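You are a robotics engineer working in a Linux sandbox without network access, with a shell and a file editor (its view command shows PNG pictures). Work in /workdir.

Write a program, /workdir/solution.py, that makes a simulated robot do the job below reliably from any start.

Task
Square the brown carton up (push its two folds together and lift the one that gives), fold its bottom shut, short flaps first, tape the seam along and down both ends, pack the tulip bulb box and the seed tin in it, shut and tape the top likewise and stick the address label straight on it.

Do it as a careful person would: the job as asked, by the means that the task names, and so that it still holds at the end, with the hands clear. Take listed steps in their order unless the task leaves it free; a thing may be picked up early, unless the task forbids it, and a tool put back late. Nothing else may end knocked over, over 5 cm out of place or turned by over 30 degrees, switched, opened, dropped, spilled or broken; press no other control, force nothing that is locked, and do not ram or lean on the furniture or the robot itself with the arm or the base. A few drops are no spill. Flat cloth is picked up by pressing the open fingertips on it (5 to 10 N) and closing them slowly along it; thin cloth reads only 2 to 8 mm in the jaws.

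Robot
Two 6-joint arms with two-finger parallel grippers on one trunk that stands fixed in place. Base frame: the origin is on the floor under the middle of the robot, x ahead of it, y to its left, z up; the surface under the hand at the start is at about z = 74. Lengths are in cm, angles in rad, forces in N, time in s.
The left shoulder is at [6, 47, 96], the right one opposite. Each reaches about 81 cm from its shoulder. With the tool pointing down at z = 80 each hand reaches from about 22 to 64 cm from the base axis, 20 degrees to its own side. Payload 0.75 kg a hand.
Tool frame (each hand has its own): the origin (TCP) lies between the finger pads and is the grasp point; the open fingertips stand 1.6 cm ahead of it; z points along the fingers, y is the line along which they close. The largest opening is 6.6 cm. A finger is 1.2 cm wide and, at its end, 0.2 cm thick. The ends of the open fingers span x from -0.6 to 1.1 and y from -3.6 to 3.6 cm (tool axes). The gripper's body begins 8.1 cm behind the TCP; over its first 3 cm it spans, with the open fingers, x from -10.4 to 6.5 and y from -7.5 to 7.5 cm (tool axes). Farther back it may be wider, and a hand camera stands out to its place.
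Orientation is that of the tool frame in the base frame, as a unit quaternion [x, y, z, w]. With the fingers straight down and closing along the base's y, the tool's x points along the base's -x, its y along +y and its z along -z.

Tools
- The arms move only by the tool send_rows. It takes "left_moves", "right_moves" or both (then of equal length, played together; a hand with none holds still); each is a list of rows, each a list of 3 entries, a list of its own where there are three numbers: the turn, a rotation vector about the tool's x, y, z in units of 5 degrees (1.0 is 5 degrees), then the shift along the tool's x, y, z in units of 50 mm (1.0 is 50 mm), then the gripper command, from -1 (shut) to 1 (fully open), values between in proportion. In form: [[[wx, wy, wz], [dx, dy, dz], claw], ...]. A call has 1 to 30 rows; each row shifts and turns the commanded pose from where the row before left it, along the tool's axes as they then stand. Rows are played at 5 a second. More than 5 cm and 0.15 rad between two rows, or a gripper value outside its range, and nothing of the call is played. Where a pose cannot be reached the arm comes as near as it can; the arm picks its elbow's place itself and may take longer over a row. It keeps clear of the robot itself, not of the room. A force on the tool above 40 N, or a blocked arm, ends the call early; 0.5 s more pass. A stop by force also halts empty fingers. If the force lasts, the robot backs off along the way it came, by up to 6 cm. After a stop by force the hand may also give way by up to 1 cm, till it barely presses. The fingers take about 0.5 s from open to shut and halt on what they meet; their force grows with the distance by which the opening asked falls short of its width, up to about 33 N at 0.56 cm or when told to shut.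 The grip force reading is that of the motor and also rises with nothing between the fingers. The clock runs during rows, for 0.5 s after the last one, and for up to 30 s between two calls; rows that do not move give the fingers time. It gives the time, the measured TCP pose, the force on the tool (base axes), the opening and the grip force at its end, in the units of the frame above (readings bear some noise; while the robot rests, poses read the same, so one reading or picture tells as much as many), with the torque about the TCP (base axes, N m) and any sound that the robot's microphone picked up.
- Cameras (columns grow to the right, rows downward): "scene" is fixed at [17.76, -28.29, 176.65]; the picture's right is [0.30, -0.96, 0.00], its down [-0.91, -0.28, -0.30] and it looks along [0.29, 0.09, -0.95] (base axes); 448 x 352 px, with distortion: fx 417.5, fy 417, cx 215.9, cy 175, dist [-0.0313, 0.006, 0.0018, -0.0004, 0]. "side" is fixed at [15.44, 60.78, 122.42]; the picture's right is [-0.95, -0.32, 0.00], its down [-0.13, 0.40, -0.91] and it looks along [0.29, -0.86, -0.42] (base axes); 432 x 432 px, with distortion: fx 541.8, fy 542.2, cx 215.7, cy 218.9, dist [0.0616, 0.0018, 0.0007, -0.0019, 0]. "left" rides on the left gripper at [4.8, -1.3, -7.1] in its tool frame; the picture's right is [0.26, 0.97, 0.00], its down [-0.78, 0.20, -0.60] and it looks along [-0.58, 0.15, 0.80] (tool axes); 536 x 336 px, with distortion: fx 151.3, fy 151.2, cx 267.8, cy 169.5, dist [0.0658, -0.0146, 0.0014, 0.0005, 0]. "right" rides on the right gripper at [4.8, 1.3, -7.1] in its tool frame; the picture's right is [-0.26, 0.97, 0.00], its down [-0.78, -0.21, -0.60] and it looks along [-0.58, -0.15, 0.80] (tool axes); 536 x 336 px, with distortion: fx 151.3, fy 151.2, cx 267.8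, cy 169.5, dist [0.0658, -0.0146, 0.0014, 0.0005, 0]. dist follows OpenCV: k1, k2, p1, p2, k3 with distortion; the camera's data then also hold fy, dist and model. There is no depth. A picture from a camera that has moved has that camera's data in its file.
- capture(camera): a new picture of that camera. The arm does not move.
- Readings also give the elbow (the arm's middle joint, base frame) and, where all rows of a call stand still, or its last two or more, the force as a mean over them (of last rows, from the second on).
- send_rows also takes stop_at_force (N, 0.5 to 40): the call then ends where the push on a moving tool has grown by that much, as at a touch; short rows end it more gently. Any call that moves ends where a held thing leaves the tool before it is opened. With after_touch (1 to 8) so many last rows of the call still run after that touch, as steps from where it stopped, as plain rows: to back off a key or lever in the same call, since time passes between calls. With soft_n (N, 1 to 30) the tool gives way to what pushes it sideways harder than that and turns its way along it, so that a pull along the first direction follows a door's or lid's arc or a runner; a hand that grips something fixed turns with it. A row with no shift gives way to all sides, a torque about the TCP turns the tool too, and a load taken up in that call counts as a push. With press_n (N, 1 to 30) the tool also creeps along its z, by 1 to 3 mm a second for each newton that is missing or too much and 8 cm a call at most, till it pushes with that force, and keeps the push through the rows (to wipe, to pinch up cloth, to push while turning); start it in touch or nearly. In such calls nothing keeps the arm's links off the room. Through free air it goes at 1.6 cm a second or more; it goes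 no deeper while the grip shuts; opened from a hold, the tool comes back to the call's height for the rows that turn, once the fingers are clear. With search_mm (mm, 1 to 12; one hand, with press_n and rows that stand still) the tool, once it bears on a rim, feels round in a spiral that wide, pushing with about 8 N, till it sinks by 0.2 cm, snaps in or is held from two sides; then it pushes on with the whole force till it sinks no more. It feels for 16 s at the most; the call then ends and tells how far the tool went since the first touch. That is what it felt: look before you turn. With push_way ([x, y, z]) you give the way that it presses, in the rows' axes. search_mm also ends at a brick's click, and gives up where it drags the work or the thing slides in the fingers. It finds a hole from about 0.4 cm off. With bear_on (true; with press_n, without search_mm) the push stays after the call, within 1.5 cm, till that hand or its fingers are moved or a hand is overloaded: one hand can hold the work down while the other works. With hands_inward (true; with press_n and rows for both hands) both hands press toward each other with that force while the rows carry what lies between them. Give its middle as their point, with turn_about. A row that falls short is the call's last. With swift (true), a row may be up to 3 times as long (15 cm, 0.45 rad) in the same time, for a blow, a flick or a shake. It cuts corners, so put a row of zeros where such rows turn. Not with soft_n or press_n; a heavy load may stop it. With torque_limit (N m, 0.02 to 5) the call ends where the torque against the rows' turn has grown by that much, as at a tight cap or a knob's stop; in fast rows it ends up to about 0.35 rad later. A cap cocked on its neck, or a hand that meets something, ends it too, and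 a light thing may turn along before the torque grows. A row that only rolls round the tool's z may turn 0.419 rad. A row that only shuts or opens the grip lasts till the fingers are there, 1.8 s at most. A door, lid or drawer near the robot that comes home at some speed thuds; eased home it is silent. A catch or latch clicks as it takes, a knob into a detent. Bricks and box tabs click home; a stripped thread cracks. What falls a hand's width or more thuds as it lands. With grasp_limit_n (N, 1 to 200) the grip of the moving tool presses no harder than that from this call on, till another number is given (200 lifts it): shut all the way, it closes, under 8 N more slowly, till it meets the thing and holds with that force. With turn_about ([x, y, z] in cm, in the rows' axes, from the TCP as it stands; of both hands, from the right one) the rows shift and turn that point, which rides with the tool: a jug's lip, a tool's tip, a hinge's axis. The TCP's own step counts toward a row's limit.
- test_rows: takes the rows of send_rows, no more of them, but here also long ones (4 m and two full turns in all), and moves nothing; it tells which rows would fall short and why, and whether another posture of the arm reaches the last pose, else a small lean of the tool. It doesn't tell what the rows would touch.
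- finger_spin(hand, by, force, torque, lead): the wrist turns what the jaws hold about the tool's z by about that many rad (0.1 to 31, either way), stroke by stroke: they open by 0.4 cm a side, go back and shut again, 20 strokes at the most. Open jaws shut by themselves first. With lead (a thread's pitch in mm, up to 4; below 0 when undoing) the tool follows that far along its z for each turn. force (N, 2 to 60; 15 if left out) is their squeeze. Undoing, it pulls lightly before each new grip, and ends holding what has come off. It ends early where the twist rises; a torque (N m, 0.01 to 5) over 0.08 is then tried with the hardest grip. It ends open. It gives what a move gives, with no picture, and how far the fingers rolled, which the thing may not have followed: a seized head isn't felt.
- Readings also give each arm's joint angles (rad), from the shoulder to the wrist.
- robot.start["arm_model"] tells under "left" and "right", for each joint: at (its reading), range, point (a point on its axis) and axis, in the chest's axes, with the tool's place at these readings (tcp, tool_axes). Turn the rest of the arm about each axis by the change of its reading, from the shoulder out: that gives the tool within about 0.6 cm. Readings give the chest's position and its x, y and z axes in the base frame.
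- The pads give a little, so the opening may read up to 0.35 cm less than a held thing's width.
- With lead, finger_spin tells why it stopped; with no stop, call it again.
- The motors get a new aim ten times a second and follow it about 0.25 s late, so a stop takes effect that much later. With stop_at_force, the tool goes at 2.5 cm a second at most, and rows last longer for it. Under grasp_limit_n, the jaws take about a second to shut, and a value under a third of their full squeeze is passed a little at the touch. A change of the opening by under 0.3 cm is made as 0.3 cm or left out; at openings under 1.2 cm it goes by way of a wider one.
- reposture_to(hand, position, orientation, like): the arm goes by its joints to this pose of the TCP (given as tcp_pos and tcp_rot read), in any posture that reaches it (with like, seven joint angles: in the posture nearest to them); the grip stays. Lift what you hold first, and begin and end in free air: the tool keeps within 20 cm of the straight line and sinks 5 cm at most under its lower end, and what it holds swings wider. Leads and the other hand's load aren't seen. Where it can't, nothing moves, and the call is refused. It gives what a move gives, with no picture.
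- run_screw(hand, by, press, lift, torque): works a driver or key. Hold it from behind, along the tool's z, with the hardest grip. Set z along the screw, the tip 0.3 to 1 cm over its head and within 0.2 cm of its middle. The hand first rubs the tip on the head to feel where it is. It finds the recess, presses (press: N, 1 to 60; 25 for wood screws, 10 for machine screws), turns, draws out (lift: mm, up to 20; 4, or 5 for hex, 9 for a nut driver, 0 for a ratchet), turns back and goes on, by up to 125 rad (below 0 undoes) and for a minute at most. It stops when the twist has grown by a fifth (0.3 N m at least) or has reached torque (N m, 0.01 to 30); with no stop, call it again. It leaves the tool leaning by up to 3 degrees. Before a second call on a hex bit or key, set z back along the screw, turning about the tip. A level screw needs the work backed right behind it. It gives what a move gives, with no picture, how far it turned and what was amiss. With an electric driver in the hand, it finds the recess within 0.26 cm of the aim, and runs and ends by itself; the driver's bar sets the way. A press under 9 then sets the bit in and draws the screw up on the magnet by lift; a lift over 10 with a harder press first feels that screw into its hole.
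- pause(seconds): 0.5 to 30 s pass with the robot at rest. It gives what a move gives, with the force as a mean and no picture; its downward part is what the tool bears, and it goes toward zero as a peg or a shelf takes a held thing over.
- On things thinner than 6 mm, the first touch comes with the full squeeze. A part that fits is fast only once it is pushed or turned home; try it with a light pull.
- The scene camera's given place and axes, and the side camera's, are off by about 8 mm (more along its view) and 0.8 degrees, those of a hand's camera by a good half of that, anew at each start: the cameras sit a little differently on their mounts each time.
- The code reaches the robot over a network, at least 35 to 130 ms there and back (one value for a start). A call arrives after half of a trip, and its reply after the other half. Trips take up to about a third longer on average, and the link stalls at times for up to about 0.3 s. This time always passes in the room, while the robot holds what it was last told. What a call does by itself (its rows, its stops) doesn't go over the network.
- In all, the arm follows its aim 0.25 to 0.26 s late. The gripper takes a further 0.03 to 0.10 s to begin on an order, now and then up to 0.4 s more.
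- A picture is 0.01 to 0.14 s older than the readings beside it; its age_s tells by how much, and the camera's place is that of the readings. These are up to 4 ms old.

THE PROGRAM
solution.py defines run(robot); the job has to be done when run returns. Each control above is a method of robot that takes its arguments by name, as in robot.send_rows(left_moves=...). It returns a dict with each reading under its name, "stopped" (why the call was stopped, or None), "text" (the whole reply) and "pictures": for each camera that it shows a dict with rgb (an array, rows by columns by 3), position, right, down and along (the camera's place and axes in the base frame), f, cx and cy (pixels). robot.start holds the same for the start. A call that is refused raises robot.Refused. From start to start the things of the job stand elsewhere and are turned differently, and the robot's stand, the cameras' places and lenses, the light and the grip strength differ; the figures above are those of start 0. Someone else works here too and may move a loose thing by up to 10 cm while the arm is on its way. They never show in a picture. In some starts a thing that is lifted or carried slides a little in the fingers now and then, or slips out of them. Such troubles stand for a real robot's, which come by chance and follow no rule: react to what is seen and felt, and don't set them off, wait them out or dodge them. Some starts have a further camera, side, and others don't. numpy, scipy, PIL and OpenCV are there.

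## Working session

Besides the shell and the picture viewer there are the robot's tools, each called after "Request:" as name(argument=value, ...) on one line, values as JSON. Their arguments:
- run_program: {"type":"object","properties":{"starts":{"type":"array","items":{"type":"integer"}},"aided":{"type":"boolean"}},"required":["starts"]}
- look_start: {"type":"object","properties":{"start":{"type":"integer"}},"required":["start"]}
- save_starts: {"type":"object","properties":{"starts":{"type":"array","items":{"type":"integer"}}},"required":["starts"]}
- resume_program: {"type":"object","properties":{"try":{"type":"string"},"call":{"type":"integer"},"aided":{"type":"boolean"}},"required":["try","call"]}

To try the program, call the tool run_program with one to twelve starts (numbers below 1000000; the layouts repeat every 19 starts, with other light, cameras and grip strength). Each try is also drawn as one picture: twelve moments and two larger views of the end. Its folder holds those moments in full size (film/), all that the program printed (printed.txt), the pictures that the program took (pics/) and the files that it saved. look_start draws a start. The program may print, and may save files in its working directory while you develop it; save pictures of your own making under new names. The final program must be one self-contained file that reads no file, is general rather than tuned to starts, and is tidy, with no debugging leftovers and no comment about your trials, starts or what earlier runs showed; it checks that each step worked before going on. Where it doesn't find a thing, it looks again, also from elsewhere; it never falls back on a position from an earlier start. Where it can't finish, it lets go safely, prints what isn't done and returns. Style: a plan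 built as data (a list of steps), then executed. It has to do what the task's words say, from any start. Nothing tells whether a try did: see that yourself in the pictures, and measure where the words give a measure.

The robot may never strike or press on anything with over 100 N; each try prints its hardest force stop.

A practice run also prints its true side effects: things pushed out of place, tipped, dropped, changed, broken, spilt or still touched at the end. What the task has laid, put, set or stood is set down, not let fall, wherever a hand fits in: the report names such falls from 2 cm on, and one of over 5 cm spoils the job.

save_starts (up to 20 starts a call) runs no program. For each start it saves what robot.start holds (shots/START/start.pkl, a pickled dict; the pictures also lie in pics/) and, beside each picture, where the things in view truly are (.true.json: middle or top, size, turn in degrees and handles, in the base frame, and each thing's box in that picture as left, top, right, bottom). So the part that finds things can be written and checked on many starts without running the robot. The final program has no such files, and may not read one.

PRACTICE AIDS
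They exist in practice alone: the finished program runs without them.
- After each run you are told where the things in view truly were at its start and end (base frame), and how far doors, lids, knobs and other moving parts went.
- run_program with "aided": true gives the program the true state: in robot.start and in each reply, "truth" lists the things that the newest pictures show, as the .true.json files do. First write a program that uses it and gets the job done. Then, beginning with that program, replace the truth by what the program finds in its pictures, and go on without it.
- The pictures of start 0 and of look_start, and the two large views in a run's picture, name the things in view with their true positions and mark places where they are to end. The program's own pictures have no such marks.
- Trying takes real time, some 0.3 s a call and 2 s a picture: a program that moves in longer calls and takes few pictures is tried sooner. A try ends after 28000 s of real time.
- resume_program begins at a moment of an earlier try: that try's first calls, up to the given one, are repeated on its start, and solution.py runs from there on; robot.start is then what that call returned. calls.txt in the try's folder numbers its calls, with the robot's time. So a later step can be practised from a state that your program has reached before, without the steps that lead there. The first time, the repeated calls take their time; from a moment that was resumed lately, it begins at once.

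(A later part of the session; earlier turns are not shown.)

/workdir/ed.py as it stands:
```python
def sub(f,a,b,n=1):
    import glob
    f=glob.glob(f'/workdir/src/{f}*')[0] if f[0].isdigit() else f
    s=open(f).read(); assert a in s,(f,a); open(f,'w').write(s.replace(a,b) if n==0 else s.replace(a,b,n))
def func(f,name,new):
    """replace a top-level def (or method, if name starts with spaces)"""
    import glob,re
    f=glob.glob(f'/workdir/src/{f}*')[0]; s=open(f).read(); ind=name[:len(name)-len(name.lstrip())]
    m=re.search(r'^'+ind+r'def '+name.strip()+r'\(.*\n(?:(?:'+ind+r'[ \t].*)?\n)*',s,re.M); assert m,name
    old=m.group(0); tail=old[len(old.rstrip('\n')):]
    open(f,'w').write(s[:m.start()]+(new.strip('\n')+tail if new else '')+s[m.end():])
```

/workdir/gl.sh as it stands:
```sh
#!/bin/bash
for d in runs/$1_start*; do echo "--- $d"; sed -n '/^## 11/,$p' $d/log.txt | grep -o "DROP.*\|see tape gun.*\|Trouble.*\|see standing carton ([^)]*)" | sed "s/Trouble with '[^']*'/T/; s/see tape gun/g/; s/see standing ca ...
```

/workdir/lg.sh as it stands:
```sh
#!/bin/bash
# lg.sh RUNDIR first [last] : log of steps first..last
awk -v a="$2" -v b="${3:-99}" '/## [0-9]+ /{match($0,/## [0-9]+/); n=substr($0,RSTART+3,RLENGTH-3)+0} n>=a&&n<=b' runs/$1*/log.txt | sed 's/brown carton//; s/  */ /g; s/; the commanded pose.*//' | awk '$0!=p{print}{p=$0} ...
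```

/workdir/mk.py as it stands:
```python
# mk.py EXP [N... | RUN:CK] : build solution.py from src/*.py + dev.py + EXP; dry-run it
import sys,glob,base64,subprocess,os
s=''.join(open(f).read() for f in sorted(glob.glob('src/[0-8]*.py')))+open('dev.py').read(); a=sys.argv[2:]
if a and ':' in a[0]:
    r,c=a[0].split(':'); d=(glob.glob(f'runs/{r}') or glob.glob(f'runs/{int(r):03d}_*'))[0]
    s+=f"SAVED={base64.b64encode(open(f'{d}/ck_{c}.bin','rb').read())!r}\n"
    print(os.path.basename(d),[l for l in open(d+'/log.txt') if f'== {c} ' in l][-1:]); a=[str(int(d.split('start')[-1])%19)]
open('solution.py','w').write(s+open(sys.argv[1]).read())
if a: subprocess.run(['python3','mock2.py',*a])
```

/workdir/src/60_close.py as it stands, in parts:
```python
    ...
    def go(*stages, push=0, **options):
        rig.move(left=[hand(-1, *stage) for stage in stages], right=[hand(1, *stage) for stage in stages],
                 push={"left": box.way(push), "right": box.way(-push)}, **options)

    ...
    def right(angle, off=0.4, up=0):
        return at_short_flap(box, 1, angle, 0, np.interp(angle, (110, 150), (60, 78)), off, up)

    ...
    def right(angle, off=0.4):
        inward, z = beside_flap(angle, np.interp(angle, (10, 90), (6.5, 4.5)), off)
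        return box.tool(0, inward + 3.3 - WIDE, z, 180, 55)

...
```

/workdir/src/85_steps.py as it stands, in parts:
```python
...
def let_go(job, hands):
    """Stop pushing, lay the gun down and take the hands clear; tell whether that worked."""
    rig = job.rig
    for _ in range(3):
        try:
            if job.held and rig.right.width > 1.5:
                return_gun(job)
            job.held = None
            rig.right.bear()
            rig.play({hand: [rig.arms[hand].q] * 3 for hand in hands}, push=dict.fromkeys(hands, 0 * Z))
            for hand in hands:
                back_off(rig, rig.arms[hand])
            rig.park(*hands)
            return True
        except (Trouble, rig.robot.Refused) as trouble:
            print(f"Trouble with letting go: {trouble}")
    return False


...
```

Request:
run_program(starts=[171,173,175,177,179,181,182,184,186,188], aided=true)

```text
start 171: the program ran to its end; ended at 1663 s after 945 calls; force stops 0; side effects: none; picture: runs/136_start171/film.png
truly, at the start (base frame, cm): brown carton middle [43.0, -22.6, 74.2], turned -95.0 degrees; tulip bulb box middle [40.0, 0.0, 77.5], turned 1.0 degrees; brown carton inside top [38.6, -22.2, 81.8], turned -95.0 degrees; seed tin middle [44.1, 11.4, 77.7], turned -57.0 degrees; address label middle [60.1, -1.1, 81.5], turned -90.0 degrees; brown carton left bottom flap middle [34.8, -18.9, 74.8], turned to 0.0 degrees (shut 90.0, open 0.0); brown carton front bottom flap middle [34.2, -21.8, 74.2], turned to 0.0 degrees (shut 90.0, open 0.0); brown carton left wall middle [43.3, -19.6, 74.8], turned to 2.0 degrees (shut 90.0, open 0.0); brown carton back bottom flap middle [32.9, -36.8, 75.1], turned to 0.0 degrees (shut 90.0, open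 0.0); brown carton back wall middle [41.8, -37.5, 75.1], turned to 178.0 degrees (shut 90.0, open 0.0); label feeder middle [62.7, -1.1, 77.7], turned -90.0 degrees; brown carton right bottom flap middle [33.1, -39.8, 74.4], turned to -0.0 degrees (shut 90.0, open 0.0); brown carton left top flap middle [51.7, -20.3, 74.8], turned to 0.0 degrees (shut 90.0, open 0.0); brown carton right wall middle [41.6, -40.5, 74.4], turned to 2.0 degrees (shut 90.0, open 0.0); brown carton front top flap middle [51.9, -23.3, 74.2], turned to 0.0 degrees (shut 90.0, open 0.0); brown carton back top flap middle [50.7, -38.2, 75.1], turned to 0.0 degrees (shut 90.0, open 0.0)
truly, at the end (base frame, cm): brown carton middle [50.9, -17.4, 79.2], turned -65.0 degrees; tulip bulb box middle [44.2, -20.8, 78.0], turned 22.0 degrees; brown carton inside top [44.0, -20.7, 74.8], turned -65.0 degrees; seed tin middle [43.1, -14.7, 78.5], turned 56.0 degrees; address label middle [47.1, -19.4, 84.5], turned -154.0 degrees
truly, parts that move: brown carton left bottom flap turns from 90 (shut) to 0 (open) degrees: 0 at the start, 0 to 95.8 on the way, 89.7 at the end; brown carton front bottom flap turns from 90 (shut) to 0 (open) degrees: 0 at the start, 0 to 90.3 on the way, 90 at the end; brown carton left wall turns from 90 (shut) to 0 (open) degrees: 2 at the start, 2 to 135 on the way, 88.4 at the end; brown carton back bottom flap turns from 90 (shut) to 0 (open) degrees: 0 at the start, -6.7 to 90.6 on the way, 90 at the end; brown carton back wall turns from 90 (shut) to 0 (open) degrees: 178 at the start, 45 to 178 on the way, 91.6 at the end; brown carton right bottom flap turns from 90 (shut) to 0 (open) degrees: -0 at the start, -0 to 136.6 on the way, 89.7 at the end; brown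 carton left top flap turns from 90 (shut) to 0 (open) degrees: 0 at the start, -2.7 to 96.7 on the way, 89.9 at the end; brown carton right wall turns from 90 (shut) to 0 (open) degrees: 2 at the start, 2 to 135 on the way, 88.4 at the end
Trouble with 'take the tape gun': dropped
Trouble with 'take the tape gun': dropped
Trouble with 'tape the bottom': stopped in row 10 (right hand): the held thing left the tool; the commanded pose is now the measured one
Trouble with 'put the tape gun back': dropped
Trouble with 'take the tape gun again': dropped

start 173: the program ran to its end; ended at 820 s after 467 calls; force stops 4, the hardest at 69 N; side effects: none; picture: runs/136_start173/film.png
truly, at the start (base frame, cm): brown carton middle [38.5, -20.2, 74.2], turned -79.0 degrees; tulip bulb box middle [35.2, -0.4, 77.5], turned 172.0 degrees; brown carton inside top [34.1, -21.0, 81.8], turned -79.0 degrees; seed tin middle [40.1, 13.6, 77.7], turned 23.0 degrees; address label middle [47.0, 0.7, 81.5], turned -97.0 degrees; label feeder middle [49.6, 0.4, 77.7], turned -97.0 degrees; brown carton back wall middle [41.2, -34.9, 75.1], turned to 178.0 degrees (shut 90.0, open 0.0); brown carton back bottom flap middle [32.5, -36.6, 75.1], turned to 0.0 degrees (shut 90.0, open 0.0); brown carton right wall middle [41.8, -37.9, 74.4], turned to 2.0 degrees (shut 90.0, open 0.0); brown carton right bottom flap middle [33.4, -39.5, 74.4], turned to -0.0 degrees (shut 90.0, open 0.0); brown carton back top flap middle [50.0, -33.3, 75.1], turned to 0.0 degrees (shut 90.0, open 0.0); brown carton front bottom flap middle [29.8, -21.8, 74.2], turned to 0.0 degrees (shut 90.0, open 0.0); brown carton left wall middle [38.0, -17.2, 74.8], turned to 2.0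 degrees (shut 90.0, open 0.0); brown carton left bottom flap middle [29.6, -18.8, 74.8], turned to 0.0 degrees (shut 90.0, open 0.0); brown carton front top flap middle [47.2, -18.6, 74.2], turned to 0.0 degrees (shut 90.0, open 0.0); brown carton left top flap middle [46.3, -15.7, 74.8], turned to 0.0 degrees (shut 90.0, open 0.0)
truly, at the end (base frame, cm): brown carton middle [26.8, -16.8, 86.6], turned -63.0 degrees; tulip bulb box middle [43.5, 26.3, 77.5], turned 171.0 degrees; brown carton inside top [33.7, -13.3, 91.1], turned -63.0 degrees; seed tin middle [45.5, 15.9, 77.7], turned 24.0 degrees; address label middle [47.0, 0.7, 81.5], turned -97.0 degrees; red tape gun middle [37.6, -54.6, 76.9], turned -63.0 degrees
truly, parts that move: brown carton back wall turns from 90 (shut) to 0 (open) degrees: 178 at the start, 45.1 to 178 on the way, 91.3 at the end; brown carton back bottom flap turns from 90 (shut) to 0 (open) degrees: 0 at the start, -11.6 to 90.5 on the way, 90.3 at the end; brown carton right wall turns from 90 (shut) to 0 (open) degrees: 2 at the start, 2 to 134.9 on the way, 88.7 at the end; brown carton right bottom flap turns from 90 (shut) to 0 (open) degrees: -0 at the start, -0 to 130.4 on the way, 90 at the end; brown carton back top flap turns from 90 (shut) to 0 (open) degrees: 0 at the start, -1.1 to 2.4 on the way, 1 at the end; brown carton front bottom flap turns from 90 (shut) to 0 (open) degrees: 0 at the start, -1.4 to 90.3 on the way, 90.3 at the end; brown carton left wall turns from 90 (shut) to 0 (open) degrees: 2 at the start, 2 to 134.9 on the way, 88.7 at the end; brown carton left bottom flap turns from 90 (shut) to 0 (open) degrees: 0 at the start, 0 to 96.4 on the way, 90 at the end
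Trouble with 'slide the flat carton to where there is room': the flat carton did not come along
Trouble with 'take the tape gun': dropped
Trouble with 'take the tape gun': dropped
Trouble with 'put the tape gun back': dropped
Trouble with letting go: stopped in row 26 (right hand): the force on the tool passed its limit at 58 N (the readings are from after the stop); the commanded pose is now the measured one
Trouble with letting go: stopped in row 26 (right hand): the force on the tool passed its limit at 49 N (the readings are from after the stop); the commanded pose is now the measured one
Trouble with letting go: stopped in row 26 (right hand): the force on the tool passed its limit at 52 N (the readings are from after the stop); the commanded pose is now the measured one
Trouble with letting go: stopped in row 26 (right hand): the force on the tool passed its limit at 69 N (the readings are from after the stop); the commanded pose is now the measured one
GAVE UP at 13

start 175: the program ran to its end; ended at 1334 s after 781 calls; force stops 0; side effects: none; picture: runs/136_start175/film.png
truly, at the start (base frame, cm): brown carton middle [36.9, -9.4, 74.2], turned -96.0 degrees; tulip bulb box middle [34.3, 11.4, 77.5], turned -30.0 degrees; brown carton inside top [32.4, -8.9, 81.8], turned -96.0 degrees; seed tin middle [30.4, 23.0, 77.7], turned 141.0 degrees; address label middle [55.1, 17.2, 81.5], turned -88.0 degrees; label feeder middle [57.7, 17.3, 77.7], turned -88.0 degrees; brown carton left wall middle [37.2, -6.4, 74.8], turned to 2.0 degrees (shut 90.0, open 0.0); brown carton left bottom flap middle [28.8, -5.5, 74.8], turned to 0.0 degrees (shut 90.0, open 0.0); brown carton front bottom flap middle [28.0, -8.4, 74.2], turned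 to 0.0 degrees (shut 90.0, open 0.0); brown carton back wall middle [35.3, -24.3, 75.1], turned to 178.0 degrees (shut 90.0, open 0.0); brown carton back bottom flap middle [26.4, -23.3, 75.1], turned to 0.0 degrees (shut 90.0, open 0.0); brown carton left top flap middle [45.6, -7.3, 74.8], turned to 0.0 degrees (shut 90.0, open 0.0); brown carton front top flap middle [45.7, -10.3, 74.2], turned to 0.0 degrees (shut 90.0, open 0.0); brown carton right wall middle [35.0, -27.3, 74.4], turned to 2.0 degrees (shut 90.0, open 0.0); brown carton back top flap middle [44.1, -25.2, 75.1], turned to 0.0 degrees (shut 90.0, open 0.0); brown carton right bottom flap middle [26.5, -26.4, 74.4], turned to -0.0 degrees (shut 90.0, open 0.0)
truly, at the end (base frame, cm): brown carton middle [45.8, -7.0, 79.2], turned -62.0 degrees; tulip bulb box middle [39.7, -10.5, 77.8], turned 27.0 degrees; brown carton inside top [39.1, -10.7, 74.8], turned -62.0 degrees; seed tin middle [37.6, -5.3, 78.5], turned -106.0 degrees; address label middle [42.0, -9.2, 84.5], turned -151.0 degrees
truly, parts that move: brown carton left wall turns from 90 (shut) to 0 (open) degrees: 2 at the start, 2 to 135 on the way, 88.2 at the end; brown carton left bottom flap turns from 90 (shut) to 0 (open) degrees: 0 at the start, 0 to 99.6 on the way, 89.7 at the end; brown carton front bottom flap turns from 90 (shut) to 0 (open) degrees: 0 at the start, 0 to 90.3 on the way, 90 at the end; brown carton back wall turns from 90 (shut) to 0 (open) degrees: 178 at the start, 45 to 178 on the way, 91.8 at the end; brown carton back bottom flap turns from 90 (shut) to 0 (open) degrees: 0 at the start, -10.6 to 90.4 on the way, 90 at the end; brown carton left top flap turns from 90 (shut) to 0 (open) degrees: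 0 at the start, -1.4 to 98.8 on the way, 89.9 at the end; brown carton front top flap turns from 90 (shut) to 0 (open) degrees: 0 at the start, -0.4 to 90.3 on the way, 90.3 at the end; brown carton right wall turns from 90 (shut) to 0 (open) degrees: 2 at the start, 2 to 135 on the way, 88.2 at the end
Trouble with 'push the folds together and lift one': the fold did not give
Trouble with 'take the tape gun': dropped
Trouble with 'take the tape gun': dropped
Trouble with 'put the tape gun back': dropped
Trouble with 'take the tape gun again': dropped

start 177: the program ran to its end; ended at 1408 s after 817 calls; force stops 0; side effects: none; picture: runs/136_start177/film.png
truly, at the start (base frame, cm): brown carton middle [36.5, -21.0, 74.2], turned -82.0 degrees; tulip bulb box middle [28.7, 4.3, 77.5], turned -4.0 degrees; brown carton inside top [32.1, -21.6, 81.8], turned -82.0 degrees; seed tin middle [24.1, 14.9, 77.7], turned 22.0 degrees; address label middle [47.0, 12.0, 81.5], turned -66.0 degrees; label feeder middle [49.3, 13.1, 77.7], turned -66.0 degrees; brown carton left wall middle [36.1, -18.0, 74.8], turned to 2.0 degrees (shut 90.0, open 0.0); brown carton left bottom flap middle [27.7, -19.2, 74.8], turned to 0.0 degrees (shut 90.0, open 0.0); brown carton front bottom flap middle [27.7, -22.2, 74.2], turned to 0.0 degrees (shut 90.0, open 0.0); brown carton back wall middle [38.6, -35.8, 75.1], turned to 178.0 degrees (shut 90.0, open 0.0); brown carton left top flap middle [44.5, -16.8, 74.8], turned to 0.0 degrees (shut 90.0, open 0.0); brown carton back bottom flap middle [29.8, -37.0, 75.1], turned to 0.0 degrees (shut 90.0, open 0.0); brown carton front top flap middle [45.3, -19.7, 74.2], turned to 0.0 degrees (shut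 90.0, open 0.0); brown carton back top flap middle [47.4, -34.6, 75.1], turned to 0.0 degrees (shut 90.0, open 0.0); red tape gun middle [37.9, -54.7, 76.9], turned -5.0 degrees; leaflet middle [71.9, -15.9, 87.3], turned -93.0 degrees
truly, at the end (base frame, cm): brown carton middle [45.1, -6.4, 79.2], turned -60.0 degrees; tulip bulb box middle [38.8, -10.2, 77.8], turned 28.0 degrees; brown carton inside top [38.5, -10.2, 74.8], turned -60.0 degrees; seed tin middle [36.7, -4.6, 78.5], turned 103.0 degrees; address label middle [41.9, -8.6, 84.5], turned -150.0 degrees; red tape gun middle [37.8, -54.4, 76.9], turned -3.0 degrees
truly, parts that move: brown carton left wall turns from 90 (shut) to 0 (open) degrees: 2 at the start, 2 to 135 on the way, 88.4 at the end; brown carton left bottom flap turns from 90 (shut) to 0 (open) degrees: 0 at the start, 0 to 101.1 on the way, 89.7 at the end; brown carton front bottom flap turns from 90 (shut) to 0 (open) degrees: 0 at the start, -0.6 to 90.3 on the way, 90 at the end; brown carton back wall turns from 90 (shut) to 0 (open) degrees: 178 at the start, 45 to 178 on the way, 91.6 at the end; brown carton left top flap turns from 90 (shut) to 0 (open) degrees: 0 at the start, -2.6 to 97.3 on the way, 90 at the end; brown carton back bottom flap turns from 90 (shut) to 0 (open) degrees: 0 at the start, -11.7 to 90.4 on the way, 90 at the end; brown carton front top flap turns from 90 (shut) to 0 (open) degrees: 0 at the start, 0 to 90.6 on the way, 90.3 at the end; brown carton back top flap turns from 90 (shut) to 0 (open) degrees: 0 at the start, -1.6 to 90.3 on the way, 90.2 at the end
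Trouble with 'take the tape gun': dropped
Trouble with 'take the tape gun': dropped
Trouble with 'put the tape gun back': dropped
Trouble with 'take the tape gun again': dropped

start 179: the program ran to its end; ended at 1466 s after 857 calls; force stops 0; side effects: none; picture: runs/136_start179/film.png
truly, at the start (base frame, cm): brown carton middle [38.8, -20.0, 74.2], turned -81.0 degrees; tulip bulb box middle [27.4, 3.6, 77.5], turned -33.0 degrees; brown carton inside top [34.4, -20.7, 81.8], turned -81.0 degrees; seed tin middle [31.5, 17.3, 77.7], turned -39.0 degrees; address label middle [48.3, 6.1, 81.5], turned -85.0 degrees; label feeder middle [50.9, 6.3, 77.7], turned -85.0 degrees; brown carton left wall middle [38.4, -17.0, 74.8], turned to 2.0 degrees (shut 90.0, open 0.0); brown carton back bottom flap middle [32.3, -36.2, 75.1], turned to 0.0 degrees (shut 90.0, open 0.0); brown carton back wall middle [41.1, -34.8, 75.1], turned to 178.0 degrees (shut 90.0, open 0.0); brown carton front bottom flap middle [30.1, -21.4, 74.2], turned to 0.0 degrees (shut 90.0, open 0.0); brown carton left bottom flap middle [30.0, -18.3, 74.8], turned to 0.0 degrees (shut 90.0, open 0.0); brown carton left top flap middle [46.8, -15.8, 74.8], turned to 0.0 degrees (shut 90.0, open 0.0); brown carton right bottom flap middle [33.1, -39.1, 74.4], turned to -0.0 degrees (shut 90.0, open 0.0); brown carton back top flap middle [49.9, -33.5, 75.1], turned to 0.0 degrees (shut 90.0, open 0.0); brown carton front top flap middle [47.6, -18.7, 74.2], turned to 0.0 degrees (shut 90.0, open 0.0); red tape gun middle [37.6, -54.9, 76.9], turned -2.0 degrees
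truly, at the end (base frame, cm): brown carton middle [43.1, -8.1, 79.2], turned -64.0 degrees; tulip bulb box middle [36.3, -11.1, 78.0], turned 20.0 degrees; brown carton inside top [36.2, -11.5, 74.8], turned -64.0 degrees; seed tin middle [34.7, -5.1, 78.5], turned 42.0 degrees; address label middle [39.4, -9.6, 84.5], turned -153.0 degrees; red tape gun middle [37.6, -55.1, 76.9], turned -1.0 degrees
truly, parts that move: brown carton left wall turns from 90 (shut) to 0 (open) degrees: 2 at the start, 2 to 135 on the way, 91.1 at the end; brown carton back bottom flap turns from 90 (shut) to 0 (open) degrees: 0 at the start, -11.4 to 90.5 on the way, 90 at the end; brown carton back wall turns from 90 (shut) to 0 (open) degrees: 178 at the start, 45 to 178 on the way, 88.9 at the end; brown carton front bottom flap turns from 90 (shut) to 0 (open) degrees: 0 at the start, -0.1 to 90.4 on the way, 90 at the end; brown carton left bottom flap turns from 90 (shut) to 0 (open) degrees: 0 at the start, 0 to 96.9 on the way, 89.7 at the end; brown carton left top flap turns from 90 (shut) to 0 (open) degrees: 0 at the start, -6 to 98.7 on the way, 90 at the end; brown carton right bottom flap turns from 90 (shut) to 0 (open) degrees: -0 at the start, -0 to 135.8 on the way, 89.7 at the end; brown carton back top flap turns from 90 (shut) to 0 (open) degrees: 0 at the start, -0.5 to 90.3 on the way, 90.2 at the end
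Trouble with 'stand the seed tin out of the way': the seed tin has been moved
Trouble with 'take the tape gun': dropped
Trouble with 'take the tape gun': dropped
Trouble with 'take the tape gun': stopped in row 30 (right hand): the held thing left the tool; the commanded pose is now the measured one
Trouble with 'take the tape gun': stopped in row 16 (right hand): the held thing left the tool; the commanded pose is now the measured one
Trouble with 'put the tape gun back': stopped in row 5 (right hand): the held thing left the tool; the commanded pose is now the measured one
Trouble with 'take the tape gun again': dropped

start 181: the program ran to its end; ended at 811 s after 454 calls; force stops 6, the hardest at 58 N; side effects: order gun is still touched; picture: runs/136_start181/film.png
truly, at the start (base frame, cm): brown carton middle [30.9, -13.8, 74.2], turned -74.0 degrees; tulip bulb box middle [30.0, 10.5, 77.5], turned 23.0 degrees; brown carton inside top [26.7, -15.0, 81.8], turned -74.0 degrees; seed tin middle [35.3, 21.9, 77.7], turned -112.0 degrees; address label middle [49.9, 14.2, 81.5], turned -83.0 degrees; label feeder middle [52.5, 14.5, 77.7], turned -83.0 degrees; brown carton left wall middle [30.1, -10.9, 74.8], turned to 2.0 degrees (shut 90.0, open 0.0); brown carton left top flap middle [38.3, -8.6, 74.8], turned to 0.0 degrees (shut 90.0, open 0.0); brown carton front top flap middle [39.5, -11.4, 74.2], turned to 0.0 degrees (shut 90.0, open 0.0); brown carton left bottom flap middle [21.9, -13.3, 74.8], turned to 0.0 degrees (shut 90.0, open 0.0); brown carton front bottom flap middle [22.4, -16.3, 74.2], turned to 0.0 degrees (shut 90.0, open 0.0); brown carton back wall middle [35.0, -28.3, 75.1], turned to 178.0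 degrees (shut 90.0, open 0.0); brown carton back top flap middle [43.6, -25.8, 75.1], turned to 0.0 degrees (shut 90.0, open 0.0); brown carton back bottom flap middle [26.5, -30.7, 75.1], turned to 0.0 degrees (shut 90.0, open 0.0); brown carton right wall middle [35.9, -31.2, 74.4], turned to 2.0 degrees (shut 90.0, open 0.0); brown carton right top flap middle [44.0, -28.8, 74.4], turned to -0.0 degrees (shut 90.0, open 0.0)
truly, at the end (base frame, cm): brown carton middle [30.6, -16.1, 86.6], turned -58.0 degrees; tulip bulb box middle [30.3, 30.0, 77.5], turned -157.0 degrees; brown carton inside top [37.1, -12.0, 91.1], turned -58.0 degrees; seed tin middle [44.0, 27.9, 77.7], turned -112.0 degrees; address label middle [49.9, 14.2, 81.5], turned -83.0 degrees; red tape gun middle [35.3, -51.8, 76.9], turned -46.0 degrees; brown carton right top flap middle [42.9, -21.2, 78.2], turned to -0.0 degrees (shut 90.0, open 0.0); brown carton right wall middle [42.9, -21.2, 86.6], turned to 88.4 degrees (shut 90.0, open 0.0); brown carton front top flap middle [30.7, -16.0, 77.8], turned to 1.4 degrees (shut 90.0, open 0.0); brown carton right bottom flap middle [41.0, -17.9, 91.3], turned to 90.0 degrees (shut 90.0, open 0.0); brown carton front bottom flap middle [33.8, -14.1, 91.7], turned to 90.3 degrees (shut 90.0, open 0.0); brown carton back bottom flap middle [40.6, -10.2, 91.7], turned to 90.3 degrees (shut 90.0, open 0.0)
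truly, parts that move: brown carton left wall turns from 90 (shut) to 0 (open) degrees: 2 at the start, 2 to 135 on the way, 88.4 at the end; brown carton left top flap turns from 90 (shut) to 0 (open) degrees: 0 at the start, 0 to 0 on the way, 0 at the end; brown carton front top flap turns from 90 (shut) to 0 (open) degrees: 0 at the start, 0 to 4.9 on the way, 1.4 at the end; brown carton left bottom flap turns from 90 (shut) to 0 (open) degrees: 0 at the start, 0 to 95.2 on the way, 90 at the end; brown carton front bottom flap turns from 90 (shut) to 0 (open) degrees: 0 at the start, 0 to 90.3 on the way, 90.3 at the end; brown carton back wall turns from 90 (shut) to 0 (open) degrees: 178 at the start, 45 to 178 on the way, 91.6 at the end; brown carton back top flap turns from 90 (shut) to 0 (open) degrees: 0 at the start, -0.2 to 4.3 on the way, 1.9 at the end; brown carton back bottom flap turns from 90 (shut) to 0 (open) degrees: 0 at the start, -6.7 to 90.4 on the way, 90.3 at the end
Trouble with 'take the tape gun': dropped
Trouble with 'take the tape gun': dropped
Trouble with 'put the tape gun back': dropped
Trouble with letting go: stopped in row 26 (right hand): the force on the tool passed its limit at 58 N (the readings are from after the stop); the commanded pose is now the measured one
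Trouble with letting go: stopped in row 26 (right hand): the force on the tool passed its limit at 54 N (the readings are from after the stop); the commanded pose is now the measured one
Trouble with letting go: stopped in row 26 (right hand): the force on the tool passed its limit at 56 N (the readings are from after the stop); the commanded pose is now the measured one
Trouble with letting go: stopped in row 26 (right hand): the force on the tool passed its limit at 49 N (the readings are from after the stop); the commanded pose is now the measured one
Trouble with letting go: stopped in row 26 (right hand): the force on the tool passed its limit at 40 N (the readings are from after the stop); the commanded pose is now the measured one
Trouble with letting go: stopped in row 26 (right hand): the force on the tool passed its limit at 40 N (the readings are from after the stop); the commanded pose is now the measured one
GAVE UP at 13

start 182: the program ran to its end; ended at 1485 s after 859 calls; force stops 0; side effects: none; picture: runs/136_start182/film.png
truly, at the start (base frame, cm): brown carton middle [35.0, -27.0, 74.2], turned -90.0 degrees; tulip bulb box middle [38.7, -7.2, 77.5], turned -97.0 degrees; brown carton inside top [30.5, -27.0, 81.8], turned -90.0 degrees; seed tin middle [28.4, -9.9, 77.7], turned 46.0 degrees; address label middle [49.0, -3.5, 81.5], turned -90.0 degrees; brown carton back bottom flap middle [26.1, -42.0, 75.1], turned to 0.0 degrees (shut 90.0, open 0.0); brown carton back wall middle [35.0, -42.0, 75.1], turned to 178.0 degrees (shut 90.0, open 0.0); brown carton front bottom flap middle [26.1, -27.0, 74.2], turned to 0.0 degrees (shut 90.0, open 0.0); brown carton left bottom flap middle [26.5, -24.0,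 74.8], turned to 0.0 degrees (shut 90.0, open 0.0); brown carton left wall middle [35.0, -24.0, 74.8], turned to 2.0 degrees (shut 90.0, open 0.0); brown carton right bottom flap middle [26.5, -45.0, 74.4], turned to -0.0 degrees (shut 90.0, open 0.0); brown carton right wall middle [35.0, -45.0, 74.4], turned to 2.0 degrees (shut 90.0, open 0.0); label feeder middle [51.6, -3.5, 77.7], turned -90.0 degrees; brown carton back top flap middle [43.9, -42.0, 75.1], turned to 0.0 degrees (shut 90.0, open 0.0); brown carton front top flap middle [43.9, -27.0, 74.2], turned to 0.0 degrees (shut 90.0, open 0.0); brown carton left top flap middle [43.5, -24.0, 74.8], turned to 0.0 degrees (shut 90.0, open 0.0)
truly, at the end (base frame, cm): brown carton middle [42.8, -19.9, 79.2], turned -73.0 degrees; tulip bulb box middle [35.5, -22.7, 77.8], turned 18.0 degrees; brown carton inside top [35.4, -22.1, 74.8], turned -73.0 degrees; seed tin middle [35.2, -17.1, 78.5], turned 151.0 degrees; address label middle [38.3, -21.2, 84.5], turned -163.0 degrees; red tape gun middle [38.5, -65.1, 76.9], turned 9.0 degrees; brown carton right top flap middle [37.4, -28.9, 83.9], turned to 89.9 degrees (shut 90.0, open 0.0); brown carton right wall middle [38.5, -32.5, 79.2], turned to 88.7 degrees (shut 90.0, open 0.0)
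truly, parts that move: brown carton back bottom flap turns from 90 (shut) to 0 (open) degrees: 0 at the start, -10.7 to 90.5 on the way, 90 at the end; brown carton back wall turns from 90 (shut) to 0 (open) degrees: 178 at the start, 45 to 178 on the way, 91.3 at the end; brown carton front bottom flap turns from 90 (shut) to 0 (open) degrees: 0 at the start, -0.6 to 90.3 on the way, 90 at the end; brown carton left bottom flap turns from 90 (shut) to 0 (open) degrees: 0 at the start, 0 to 95.9 on the way, 89.7 at the end; brown carton left wall turns from 90 (shut) to 0 (open) degrees: 2 at the start, 2 to 135 on the way, 88.7 at the end; brown carton right bottom flap turns from 90 (shut) to 0 (open) degrees: -0 at the start, -0 to 130.8 on the way, 89.7 at the end; brown carton right wall turns from 90 (shut) to 0 (open) degrees: 2 at the start, 2 to 135 on the way, 88.7 at the end; brown carton back top flap turns from 90 (shut) to 0 (open) degrees: 0 at the start, -0.7 to 90.3 on the way, 90.2 at the end
Trouble with 'take the tape gun': dropped
Trouble with 'take the tape gun': dropped
Trouble with 'put the tape gun back': dropped
Trouble with 'take the tape gun again': stopped in row 11 (right hand): the held thing left the tool; the commanded pose is now the measured one
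Trouble with 'put the tape gun back again': stopped in row 8 (right hand): the held thing left the tool; the commanded pose is now the measured one

start 184: the program ran to its end; ended at 1453 s after 860 calls; force stops 0; side effects: none; picture: runs/136_start184/film.png
truly, at the start (base frame, cm): brown carton middle [30.0, -22.0, 74.2], turned -90.0 degrees; tulip bulb box middle [24.3, -0.1, 77.5], turned -107.0 degrees; brown carton inside top [25.5, -22.0, 81.8], turned -90.0 degrees; seed tin middle [35.9, 10.0, 77.7], turned -171.0 degrees; address label middle [44.0, 1.5, 81.5], turned -90.0 degrees; label feeder middle [46.6, 1.5, 77.7], turned -90.0 degrees; brown carton left top flap middle [38.5, -19.0, 74.8], turned to 0.0 degrees (shut 90.0, open 0.0); brown carton left wall middle [30.0, -19.0, 74.8], turned to 2.0 degrees (shut 90.0, open 0.0); brown carton back wall middle [30.0, -37.0, 75.1], turned to 178.0 degrees (shut 90.0, open 0.0); brown carton back top flap middle [38.9, -37.0, 75.1], turned to 0.0 degrees (shut 90.0, open 0.0); brown carton right wall middle [30.0, -40.0, 74.4], turned to 2.0 degrees (shut 90.0, open 0.0); brown carton back bottom flap middle [21.1, -37.0, 75.1], turned to 0.0 degrees (shut 90.0, open 0.0); brown carton right top flap middle [38.5, -40.0, 74.4], turned to -0.0 degrees (shut 90.0, open 0.0); brown carton front top flap middle [38.9, -22.0, 74.2], turned to 0.0 degrees (shut 90.0, open 0.0); brown carton left bottom flap middle [21.5, -19.0, 74.8], turned to 0.0 degrees (shut 90.0, open 0.0); brown carton right bottom flap middle [21.5, -40.0, 74.4], turned to -0.0 degrees (shut 90.0, open 0.0)
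truly, at the end (base frame, cm): brown carton middle [38.3, -12.3, 79.2], turned -81.0 degrees; tulip bulb box middle [30.5, -13.4, 77.8], turned 8.0 degrees; brown carton inside top [30.7, -13.5, 74.8], turned -81.0 degrees; seed tin middle [30.8, -7.7, 78.5], turned -77.0 degrees; address label middle [34.1, -12.7, 84.5], turned -171.0 degrees; red tape gun middle [33.5, -59.9, 76.9], turned 12.0 degrees
truly, parts that move: brown carton left top flap turns from 90 (shut) to 0 (open) degrees: 0 at the start, -2.3 to 95.6 on the way, 89.9 at the end; brown carton left wall turns from 90 (shut) to 0 (open) degrees: 2 at the start, 2 to 135 on the way, 89.2 at the end; brown carton back wall turns from 90 (shut) to 0 (open) degrees: 178 at the start, 45 to 178 on the way, 90.8 at the end; brown carton back top flap turns from 90 (shut) to 0 (open) degrees: 0 at the start, -1.7 to 90.3 on the way, 89.9 at the end; brown carton right wall turns from 90 (shut) to 0 (open) degrees: 2 at the start, 2 to 135 on the way, 89.2 at the end; brown carton back bottom flap turns from 90 (shut) to 0 (open) degrees: 0 at the start, -16 to 90.5 on the way, 90 at the end; brown carton right top flap turns from 90 (shut) to 0 (open) degrees: -0 at the start, -0 to 133.5 on the way, 89.9 at the end; brown carton front top flap turns from 90 (shut) to 0 (open) degrees: 0 at the start, -1.6 to 90.5 on the way, 90.2 at the end
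Trouble with 'slide the flat carton to where there is room': the flat carton did not come along
Trouble with 'take the tape gun': dropped
Trouble with 'take the tape gun': dropped
Trouble with 'put the tape gun back': dropped
Trouble with 'take the tape gun again': dropped

start 186: the program ran to its end; ended at 1420 s after 831 calls; force stops 0; side effects: none; picture: runs/136_start186/film.png
truly, at the start (base frame, cm): brown carton middle [41.8, -11.2, 74.2], turned -109.0 degrees; tulip bulb box middle [43.5, 11.7, 77.5], turned 92.0 degrees; brown carton inside top [37.6, -9.8, 81.8], turned -109.0 degrees; seed tin middle [30.1, 19.5, 77.7], turned -98.0 degrees; address label middle [59.4, 8.2, 81.5], turned -101.0 degrees; brown carton left bottom flap middle [34.8, -5.6, 74.8], turned to 0.0 degrees (shut 90.0, open 0.0); brown carton front bottom flap middle [33.4, -8.4, 74.2], turned to 0.0 degrees (shut 90.0, open 0.0); brown carton back bottom flap middle [28.6, -22.5, 75.1], turned to 0.0 degrees (shut 90.0, open 0.0); brown carton left wall middle [42.8, -8.4, 74.8], turned to 2.0 degrees (shut 90.0, open 0.0); brown carton right bottom flap middle [27.9, -25.5, 74.4], turned to -0.0 degrees (shut 90.0, open 0.0); brown carton back wall middle [37.0, -25.4, 75.1], turned to 178.0 degrees (shut 90.0, open 0.0); brown carton left top flap middle [50.8, -11.2, 74.8], turned to 0.0 degrees (shut 90.0, open 0.0); brown carton front top flap middle [50.2, -14.1, 74.2], turned to 0.0 degrees (shut 90.0, open 0.0); label feeder middle [61.9, 7.7, 77.7], turned -101.0 degrees; brown carton back top flap middle [45.4, -28.3, 75.1], turned to 0.0 degrees (shut 90.0, open 0.0)
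truly, at the end (base frame, cm): brown carton middle [47.3, -6.8, 79.2], turned -64.0 degrees; tulip bulb box middle [40.6, -10.3, 77.8], turned -157.0 degrees; brown carton inside top [40.4, -10.2, 74.8], turned -64.0 degrees; seed tin middle [39.5, -5.0, 78.5], turned 14.0 degrees; address label middle [43.2, -8.8, 84.5], turned -154.0 degrees; red tape gun middle [44.4, -50.2, 76.9], turned 0.0 degrees
truly, parts that move: brown carton left bottom flap turns from 90 (shut) to 0 (open) degrees: 0 at the start, 0 to 92.3 on the way, 89.7 at the end; brown carton front bottom flap turns from 90 (shut) to 0 (open) degrees: 0 at the start, 0 to 90.3 on the way, 90 at the end; brown carton back bottom flap turns from 90 (shut) to 0 (open) degrees: 0 at the start, -6.2 to 90.4 on the way, 90 at the end; brown carton left wall turns from 90 (shut) to 0 (open) degrees: 2 at the start, 2 to 135 on the way, 88.7 at the end; brown carton right bottom flap turns from 90 (shut) to 0 (open) degrees: -0 at the start, -0 to 135.4 on the way, 89.7 at the end; brown carton back wall turns from 90 (shut) to 0 (open) degrees: 178 at the start, 45 to 178 on the way, 91.3 at the end; brown carton left top flap turns from 90 (shut) to 0 (open) degrees: 0 at the start, -1.4 to 96.9 on the way, 89.9 at the end; brown carton front top flap turns from 90 (shut) to 0 (open) degrees: 0 at the start, -0.5 to 90.4 on the way, 90.2 at the end
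Trouble with 'take the tape gun': dropped
Trouble with 'take the tape gun': dropped
Trouble with 'put the tape gun back': dropped
Trouble with 'take the tape gun again': dropped
Trouble with 'tape the top': the right hand cannot reach [ 38. -24. 114.]

start 188: the program ran to its end; ended at 1454 s after 851 calls; force stops 0; side effects: none; picture: runs/136_start188/film.png
truly, at the start (base frame, cm): brown carton middle [30.2, -12.2, 74.2], turned -66.0 degrees; tulip bulb box middle [31.0, 6.0, 77.5], turned 15.0 degrees; brown carton inside top [26.1, -14.0, 81.8], turned -66.0 degrees; seed tin middle [22.3, 15.3, 77.7], turned -105.0 degrees; address label middle [36.1, 19.0, 81.5], turned -54.0 degrees; label feeder middle [38.2, 20.5, 77.7], turned -54.0 degrees; brown carton left top flap middle [36.7, -6.0, 74.8], turned to 0.0 degrees (shut 90.0, open 0.0); brown carton left wall middle [28.9, -9.5, 74.8], turned to 2.0 degrees (shut 90.0, open 0.0); brown carton front top flap middle [38.3, -8.6, 74.2], turned to 0.0 degrees (shut 90.0, open 0.0); brown carton back wall middle [36.2, -25.9, 75.1], turned to 178.0 degrees (shut 90.0, open 0.0); brown carton left bottom flap middle [21.2, -12.9, 74.8], turned to 0.0 degrees (shut 90.0, open 0.0); brown carton front bottom flap middle [22.0, -15.8, 74.2], turned to 0.0 degrees (shut 90.0, open 0.0); brown carton back bottom flap middle [28.1, -29.5, 75.1], turned to 0.0 degrees (shut 90.0, open 0.0); brown carton back top flap middle [44.4, -22.3, 75.1], turned to 0.0 degrees (shut 90.0, open 0.0); brown carton right wall middle [37.5, -28.7, 74.4], turned to 2.0 degrees (shut 90.0, open 0.0); brown carton right bottom flap middle [29.7, -32.1, 74.4], turned to -0.0 degrees (shut 90.0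, open 0.0)
truly, at the end (base frame, cm): brown carton middle [44.1, -7.0, 79.2], turned -66.0 degrees; tulip bulb box middle [36.7, -10.5, 77.8], turned 23.0 degrees; brown carton inside top [37.1, -10.2, 74.8], turned -66.0 degrees; seed tin middle [35.9, -4.6, 78.5], turned 7.0 degrees; address label middle [39.9, -8.7, 84.5], turned -156.0 degrees; red tape gun middle [37.7, -53.1, 76.9], turned 12.0 degrees; label feeder middle [38.2, 20.5, 77.7], turned -54.0 degrees
truly, parts that move: brown carton left top flap turns from 90 (shut) to 0 (open) degrees: 0 at the start, -3.1 to 95.6 on the way, 89.9 at the end; brown carton left wall turns from 90 (shut) to 0 (open) degrees: 2 at the start, 2 to 135 on the way, 88.5 at the end; brown carton front top flap turns from 90 (shut) to 0 (open) degrees: 0 at the start, -1 to 90.4 on the way, 90.2 at the end; brown carton back wall turns from 90 (shut) to 0 (open) degrees: 178 at the start, 45 to 178 on the way, 91.5 at the end; brown carton left bottom flap turns from 90 (shut) to 0 (open) degrees: 0 at the start, 0 to 95.8 on the way, 89.7 at the end; brown carton front bottom flap turns from 90 (shut) to 0 (open) degrees: 0 at the start, 0 to 90.3 on the way, 90 at the end; brown carton back bottom flap turns from 90 (shut) to 0 (open) degrees: 0 at the start, -8 to 90.3 on the way, 90 at the end; brown carton back top flap turns from 90 (shut) to 0 (open) degrees: 0 at the start, -1.5 to 90.3 on the way, 90.2 at the end
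Trouble with 'slide the flat carton to where there is room': the flat carton did not come along
Trouble with 'take the tape gun': dropped
Trouble with 'take the tape gun': dropped
Trouble with 'put the tape gun back': stopped in row 5 (right hand): the held thing left the tool; the commanded pose is now the measured one
Trouble with 'put the tape gun back': stopped in row 4 (right hand): the held thing left the tool; the commanded pose is now the measured one
Trouble with 'pack the seed tin': the seed tin has been moved
Trouble with 'take the tape gun again': dropped
```

```bash
cd /workdir; W=200 ./lg.sh 136_start186 21 22 | grep -v "m=0.00" | grep -n "Trouble\|see\|##\|SNAP" | cut -c1-150 | head -24; W=200 ./lg.sh 136_start171 12 12 | head -8 | cut -c1-150; ./gl.sh 136 | grep -c "stands on edge"; grep -h "see tape gun" runs/136_*/log.txt | grep -c "\[ *-\?[89][0-9]\."
```

```text
1:## 21 take the tape gun again
2: see standing carton (40.6,-10.3,-63) [-1. 90. 90. 90. 90. 0. 0.] m=0.92 #647 | backB=90 backT=90 frontB=90 frontT=90 leftB=90 leftT=90 leftW=89 rig
3: see tape gun (35.8,-52.5,2) [-0. 0.] m=0.80 #647
5:Trouble with 'take the tape gun again': dropped
6:## 21 take the tape gun again
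7: see standing carton (40.6,-10.3,-63) [-1. 90. 90. 90. 90. 0. 0.] m=0.94 #661 | backB=90 backT=90 frontB=90 frontT=90 leftB=90 leftT=90 leftW=89 rig
8: see tape gun (28.0,-43.0,13) [172.4 -2.4] m=0.70 #665
10: see tape gun (30.4,-44.0,9) [176.5 1.2] m=0.69 #679
11: see held [37.4 0.2 0.1 0.7 0.8 -0.6] m=0.47 #692 true 38.4 [-0.2 0.1 1. ] roller err [ 0.2 -0. 0.3]
13:## 22 tape the top
14:Trouble with 'tape the top': the right hand cannot reach [ 38. -24. 114.]
15:## 21 take the tape gun again
16: see standing carton (40.6,-10.3,-63) [-1. 90. 90. 90. 90. 0. 0.] m=0.93 #702 | backB=90 backT=90 frontB=90 frontT=90 leftB=90 leftT=90 leftW=89 ri
17: see tape gun (36.1,-52.1,3) [-0. -0.] m=0.76 #702
18: see held [27. 0.3 0.2 0.2 1.1 0.2] m=0.34 #714 true 27.9 [-0.4 0.1 0.2] roller err [0. 0.2 0.9]
19: see held [27.6 0.3 0.2 0.3 1.1 0.5] m=0.33 #718 true 28.9 [-0.4 0.1 0.2] roller err [-0.1 0.5 1. ]
20: see held [29.6 0.1 0.2 0.2 1.4 0.1] m=0.46 #722 true 30.7 [-0.5 0. 0.2] roller err [0. 0.2 0.6]
21:## 22 tape the top
48:SNAP, RIP [12.1 -0.1 -4.3] [10.7 -0.3 -3.8] [ 4. 6. -6.] 2.24 Mz 19
49:SNAP == 23 call 763 t 1324
## 12 tape the bottom
 [-14. -0. -5.] [-13.6 -0.4 -5.5] [-6. 6. -1.] 2.17 Mz 7
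 [-12.6 0.2 -5. ] [-12.5 0.3 -5.1] [-6. 6. -1.] 2.17 Mz 5
RIP [-9.9 0. -5. ] [-10. -0. -4.9] [-10. 6. -1.] 2.24 Mz -70
RIP [-9.9 0.1 -4.5] [-9.9 0.3 -4. ] [-4. -1. -7.] 2.24 Mz -68
 [-9.9 -0.1 -3.9] [-9.8 0.2 -3.5] [-4. 0. -7.] 2.24 Mz -69
RIP [-9.9 -0.2 -1.2] [-9.8 0.2 -0.5] [ 0. -6. -9.] 2.24 Mz -58
 [-11.3 -0.3 -0.3] [-10.6 0.2 0.2] [-1. -1. -6.] 2.2 Mz -1
0
6
```

```bash
cd /workdir && cat > /tmp/p.py <<'E'
from ed import *
sub('85','job.held and rig.right.width > 1.5','job.held and 1.5 < rig.right.width < 4.5')
E
PYTHONPATH=. python3 /tmp/p.py; cp -r src /tmp/src_137; cat > e.py <<'E'
TRACE={'tube','box','gun','label'}
def run(robot):
    go(robot)
E
python3 mk.py e.py 3 | cut -c1-100
```

```text
3 calls 432 rows 3116 16s {'7.stand_carton r stand': 0.5}
```

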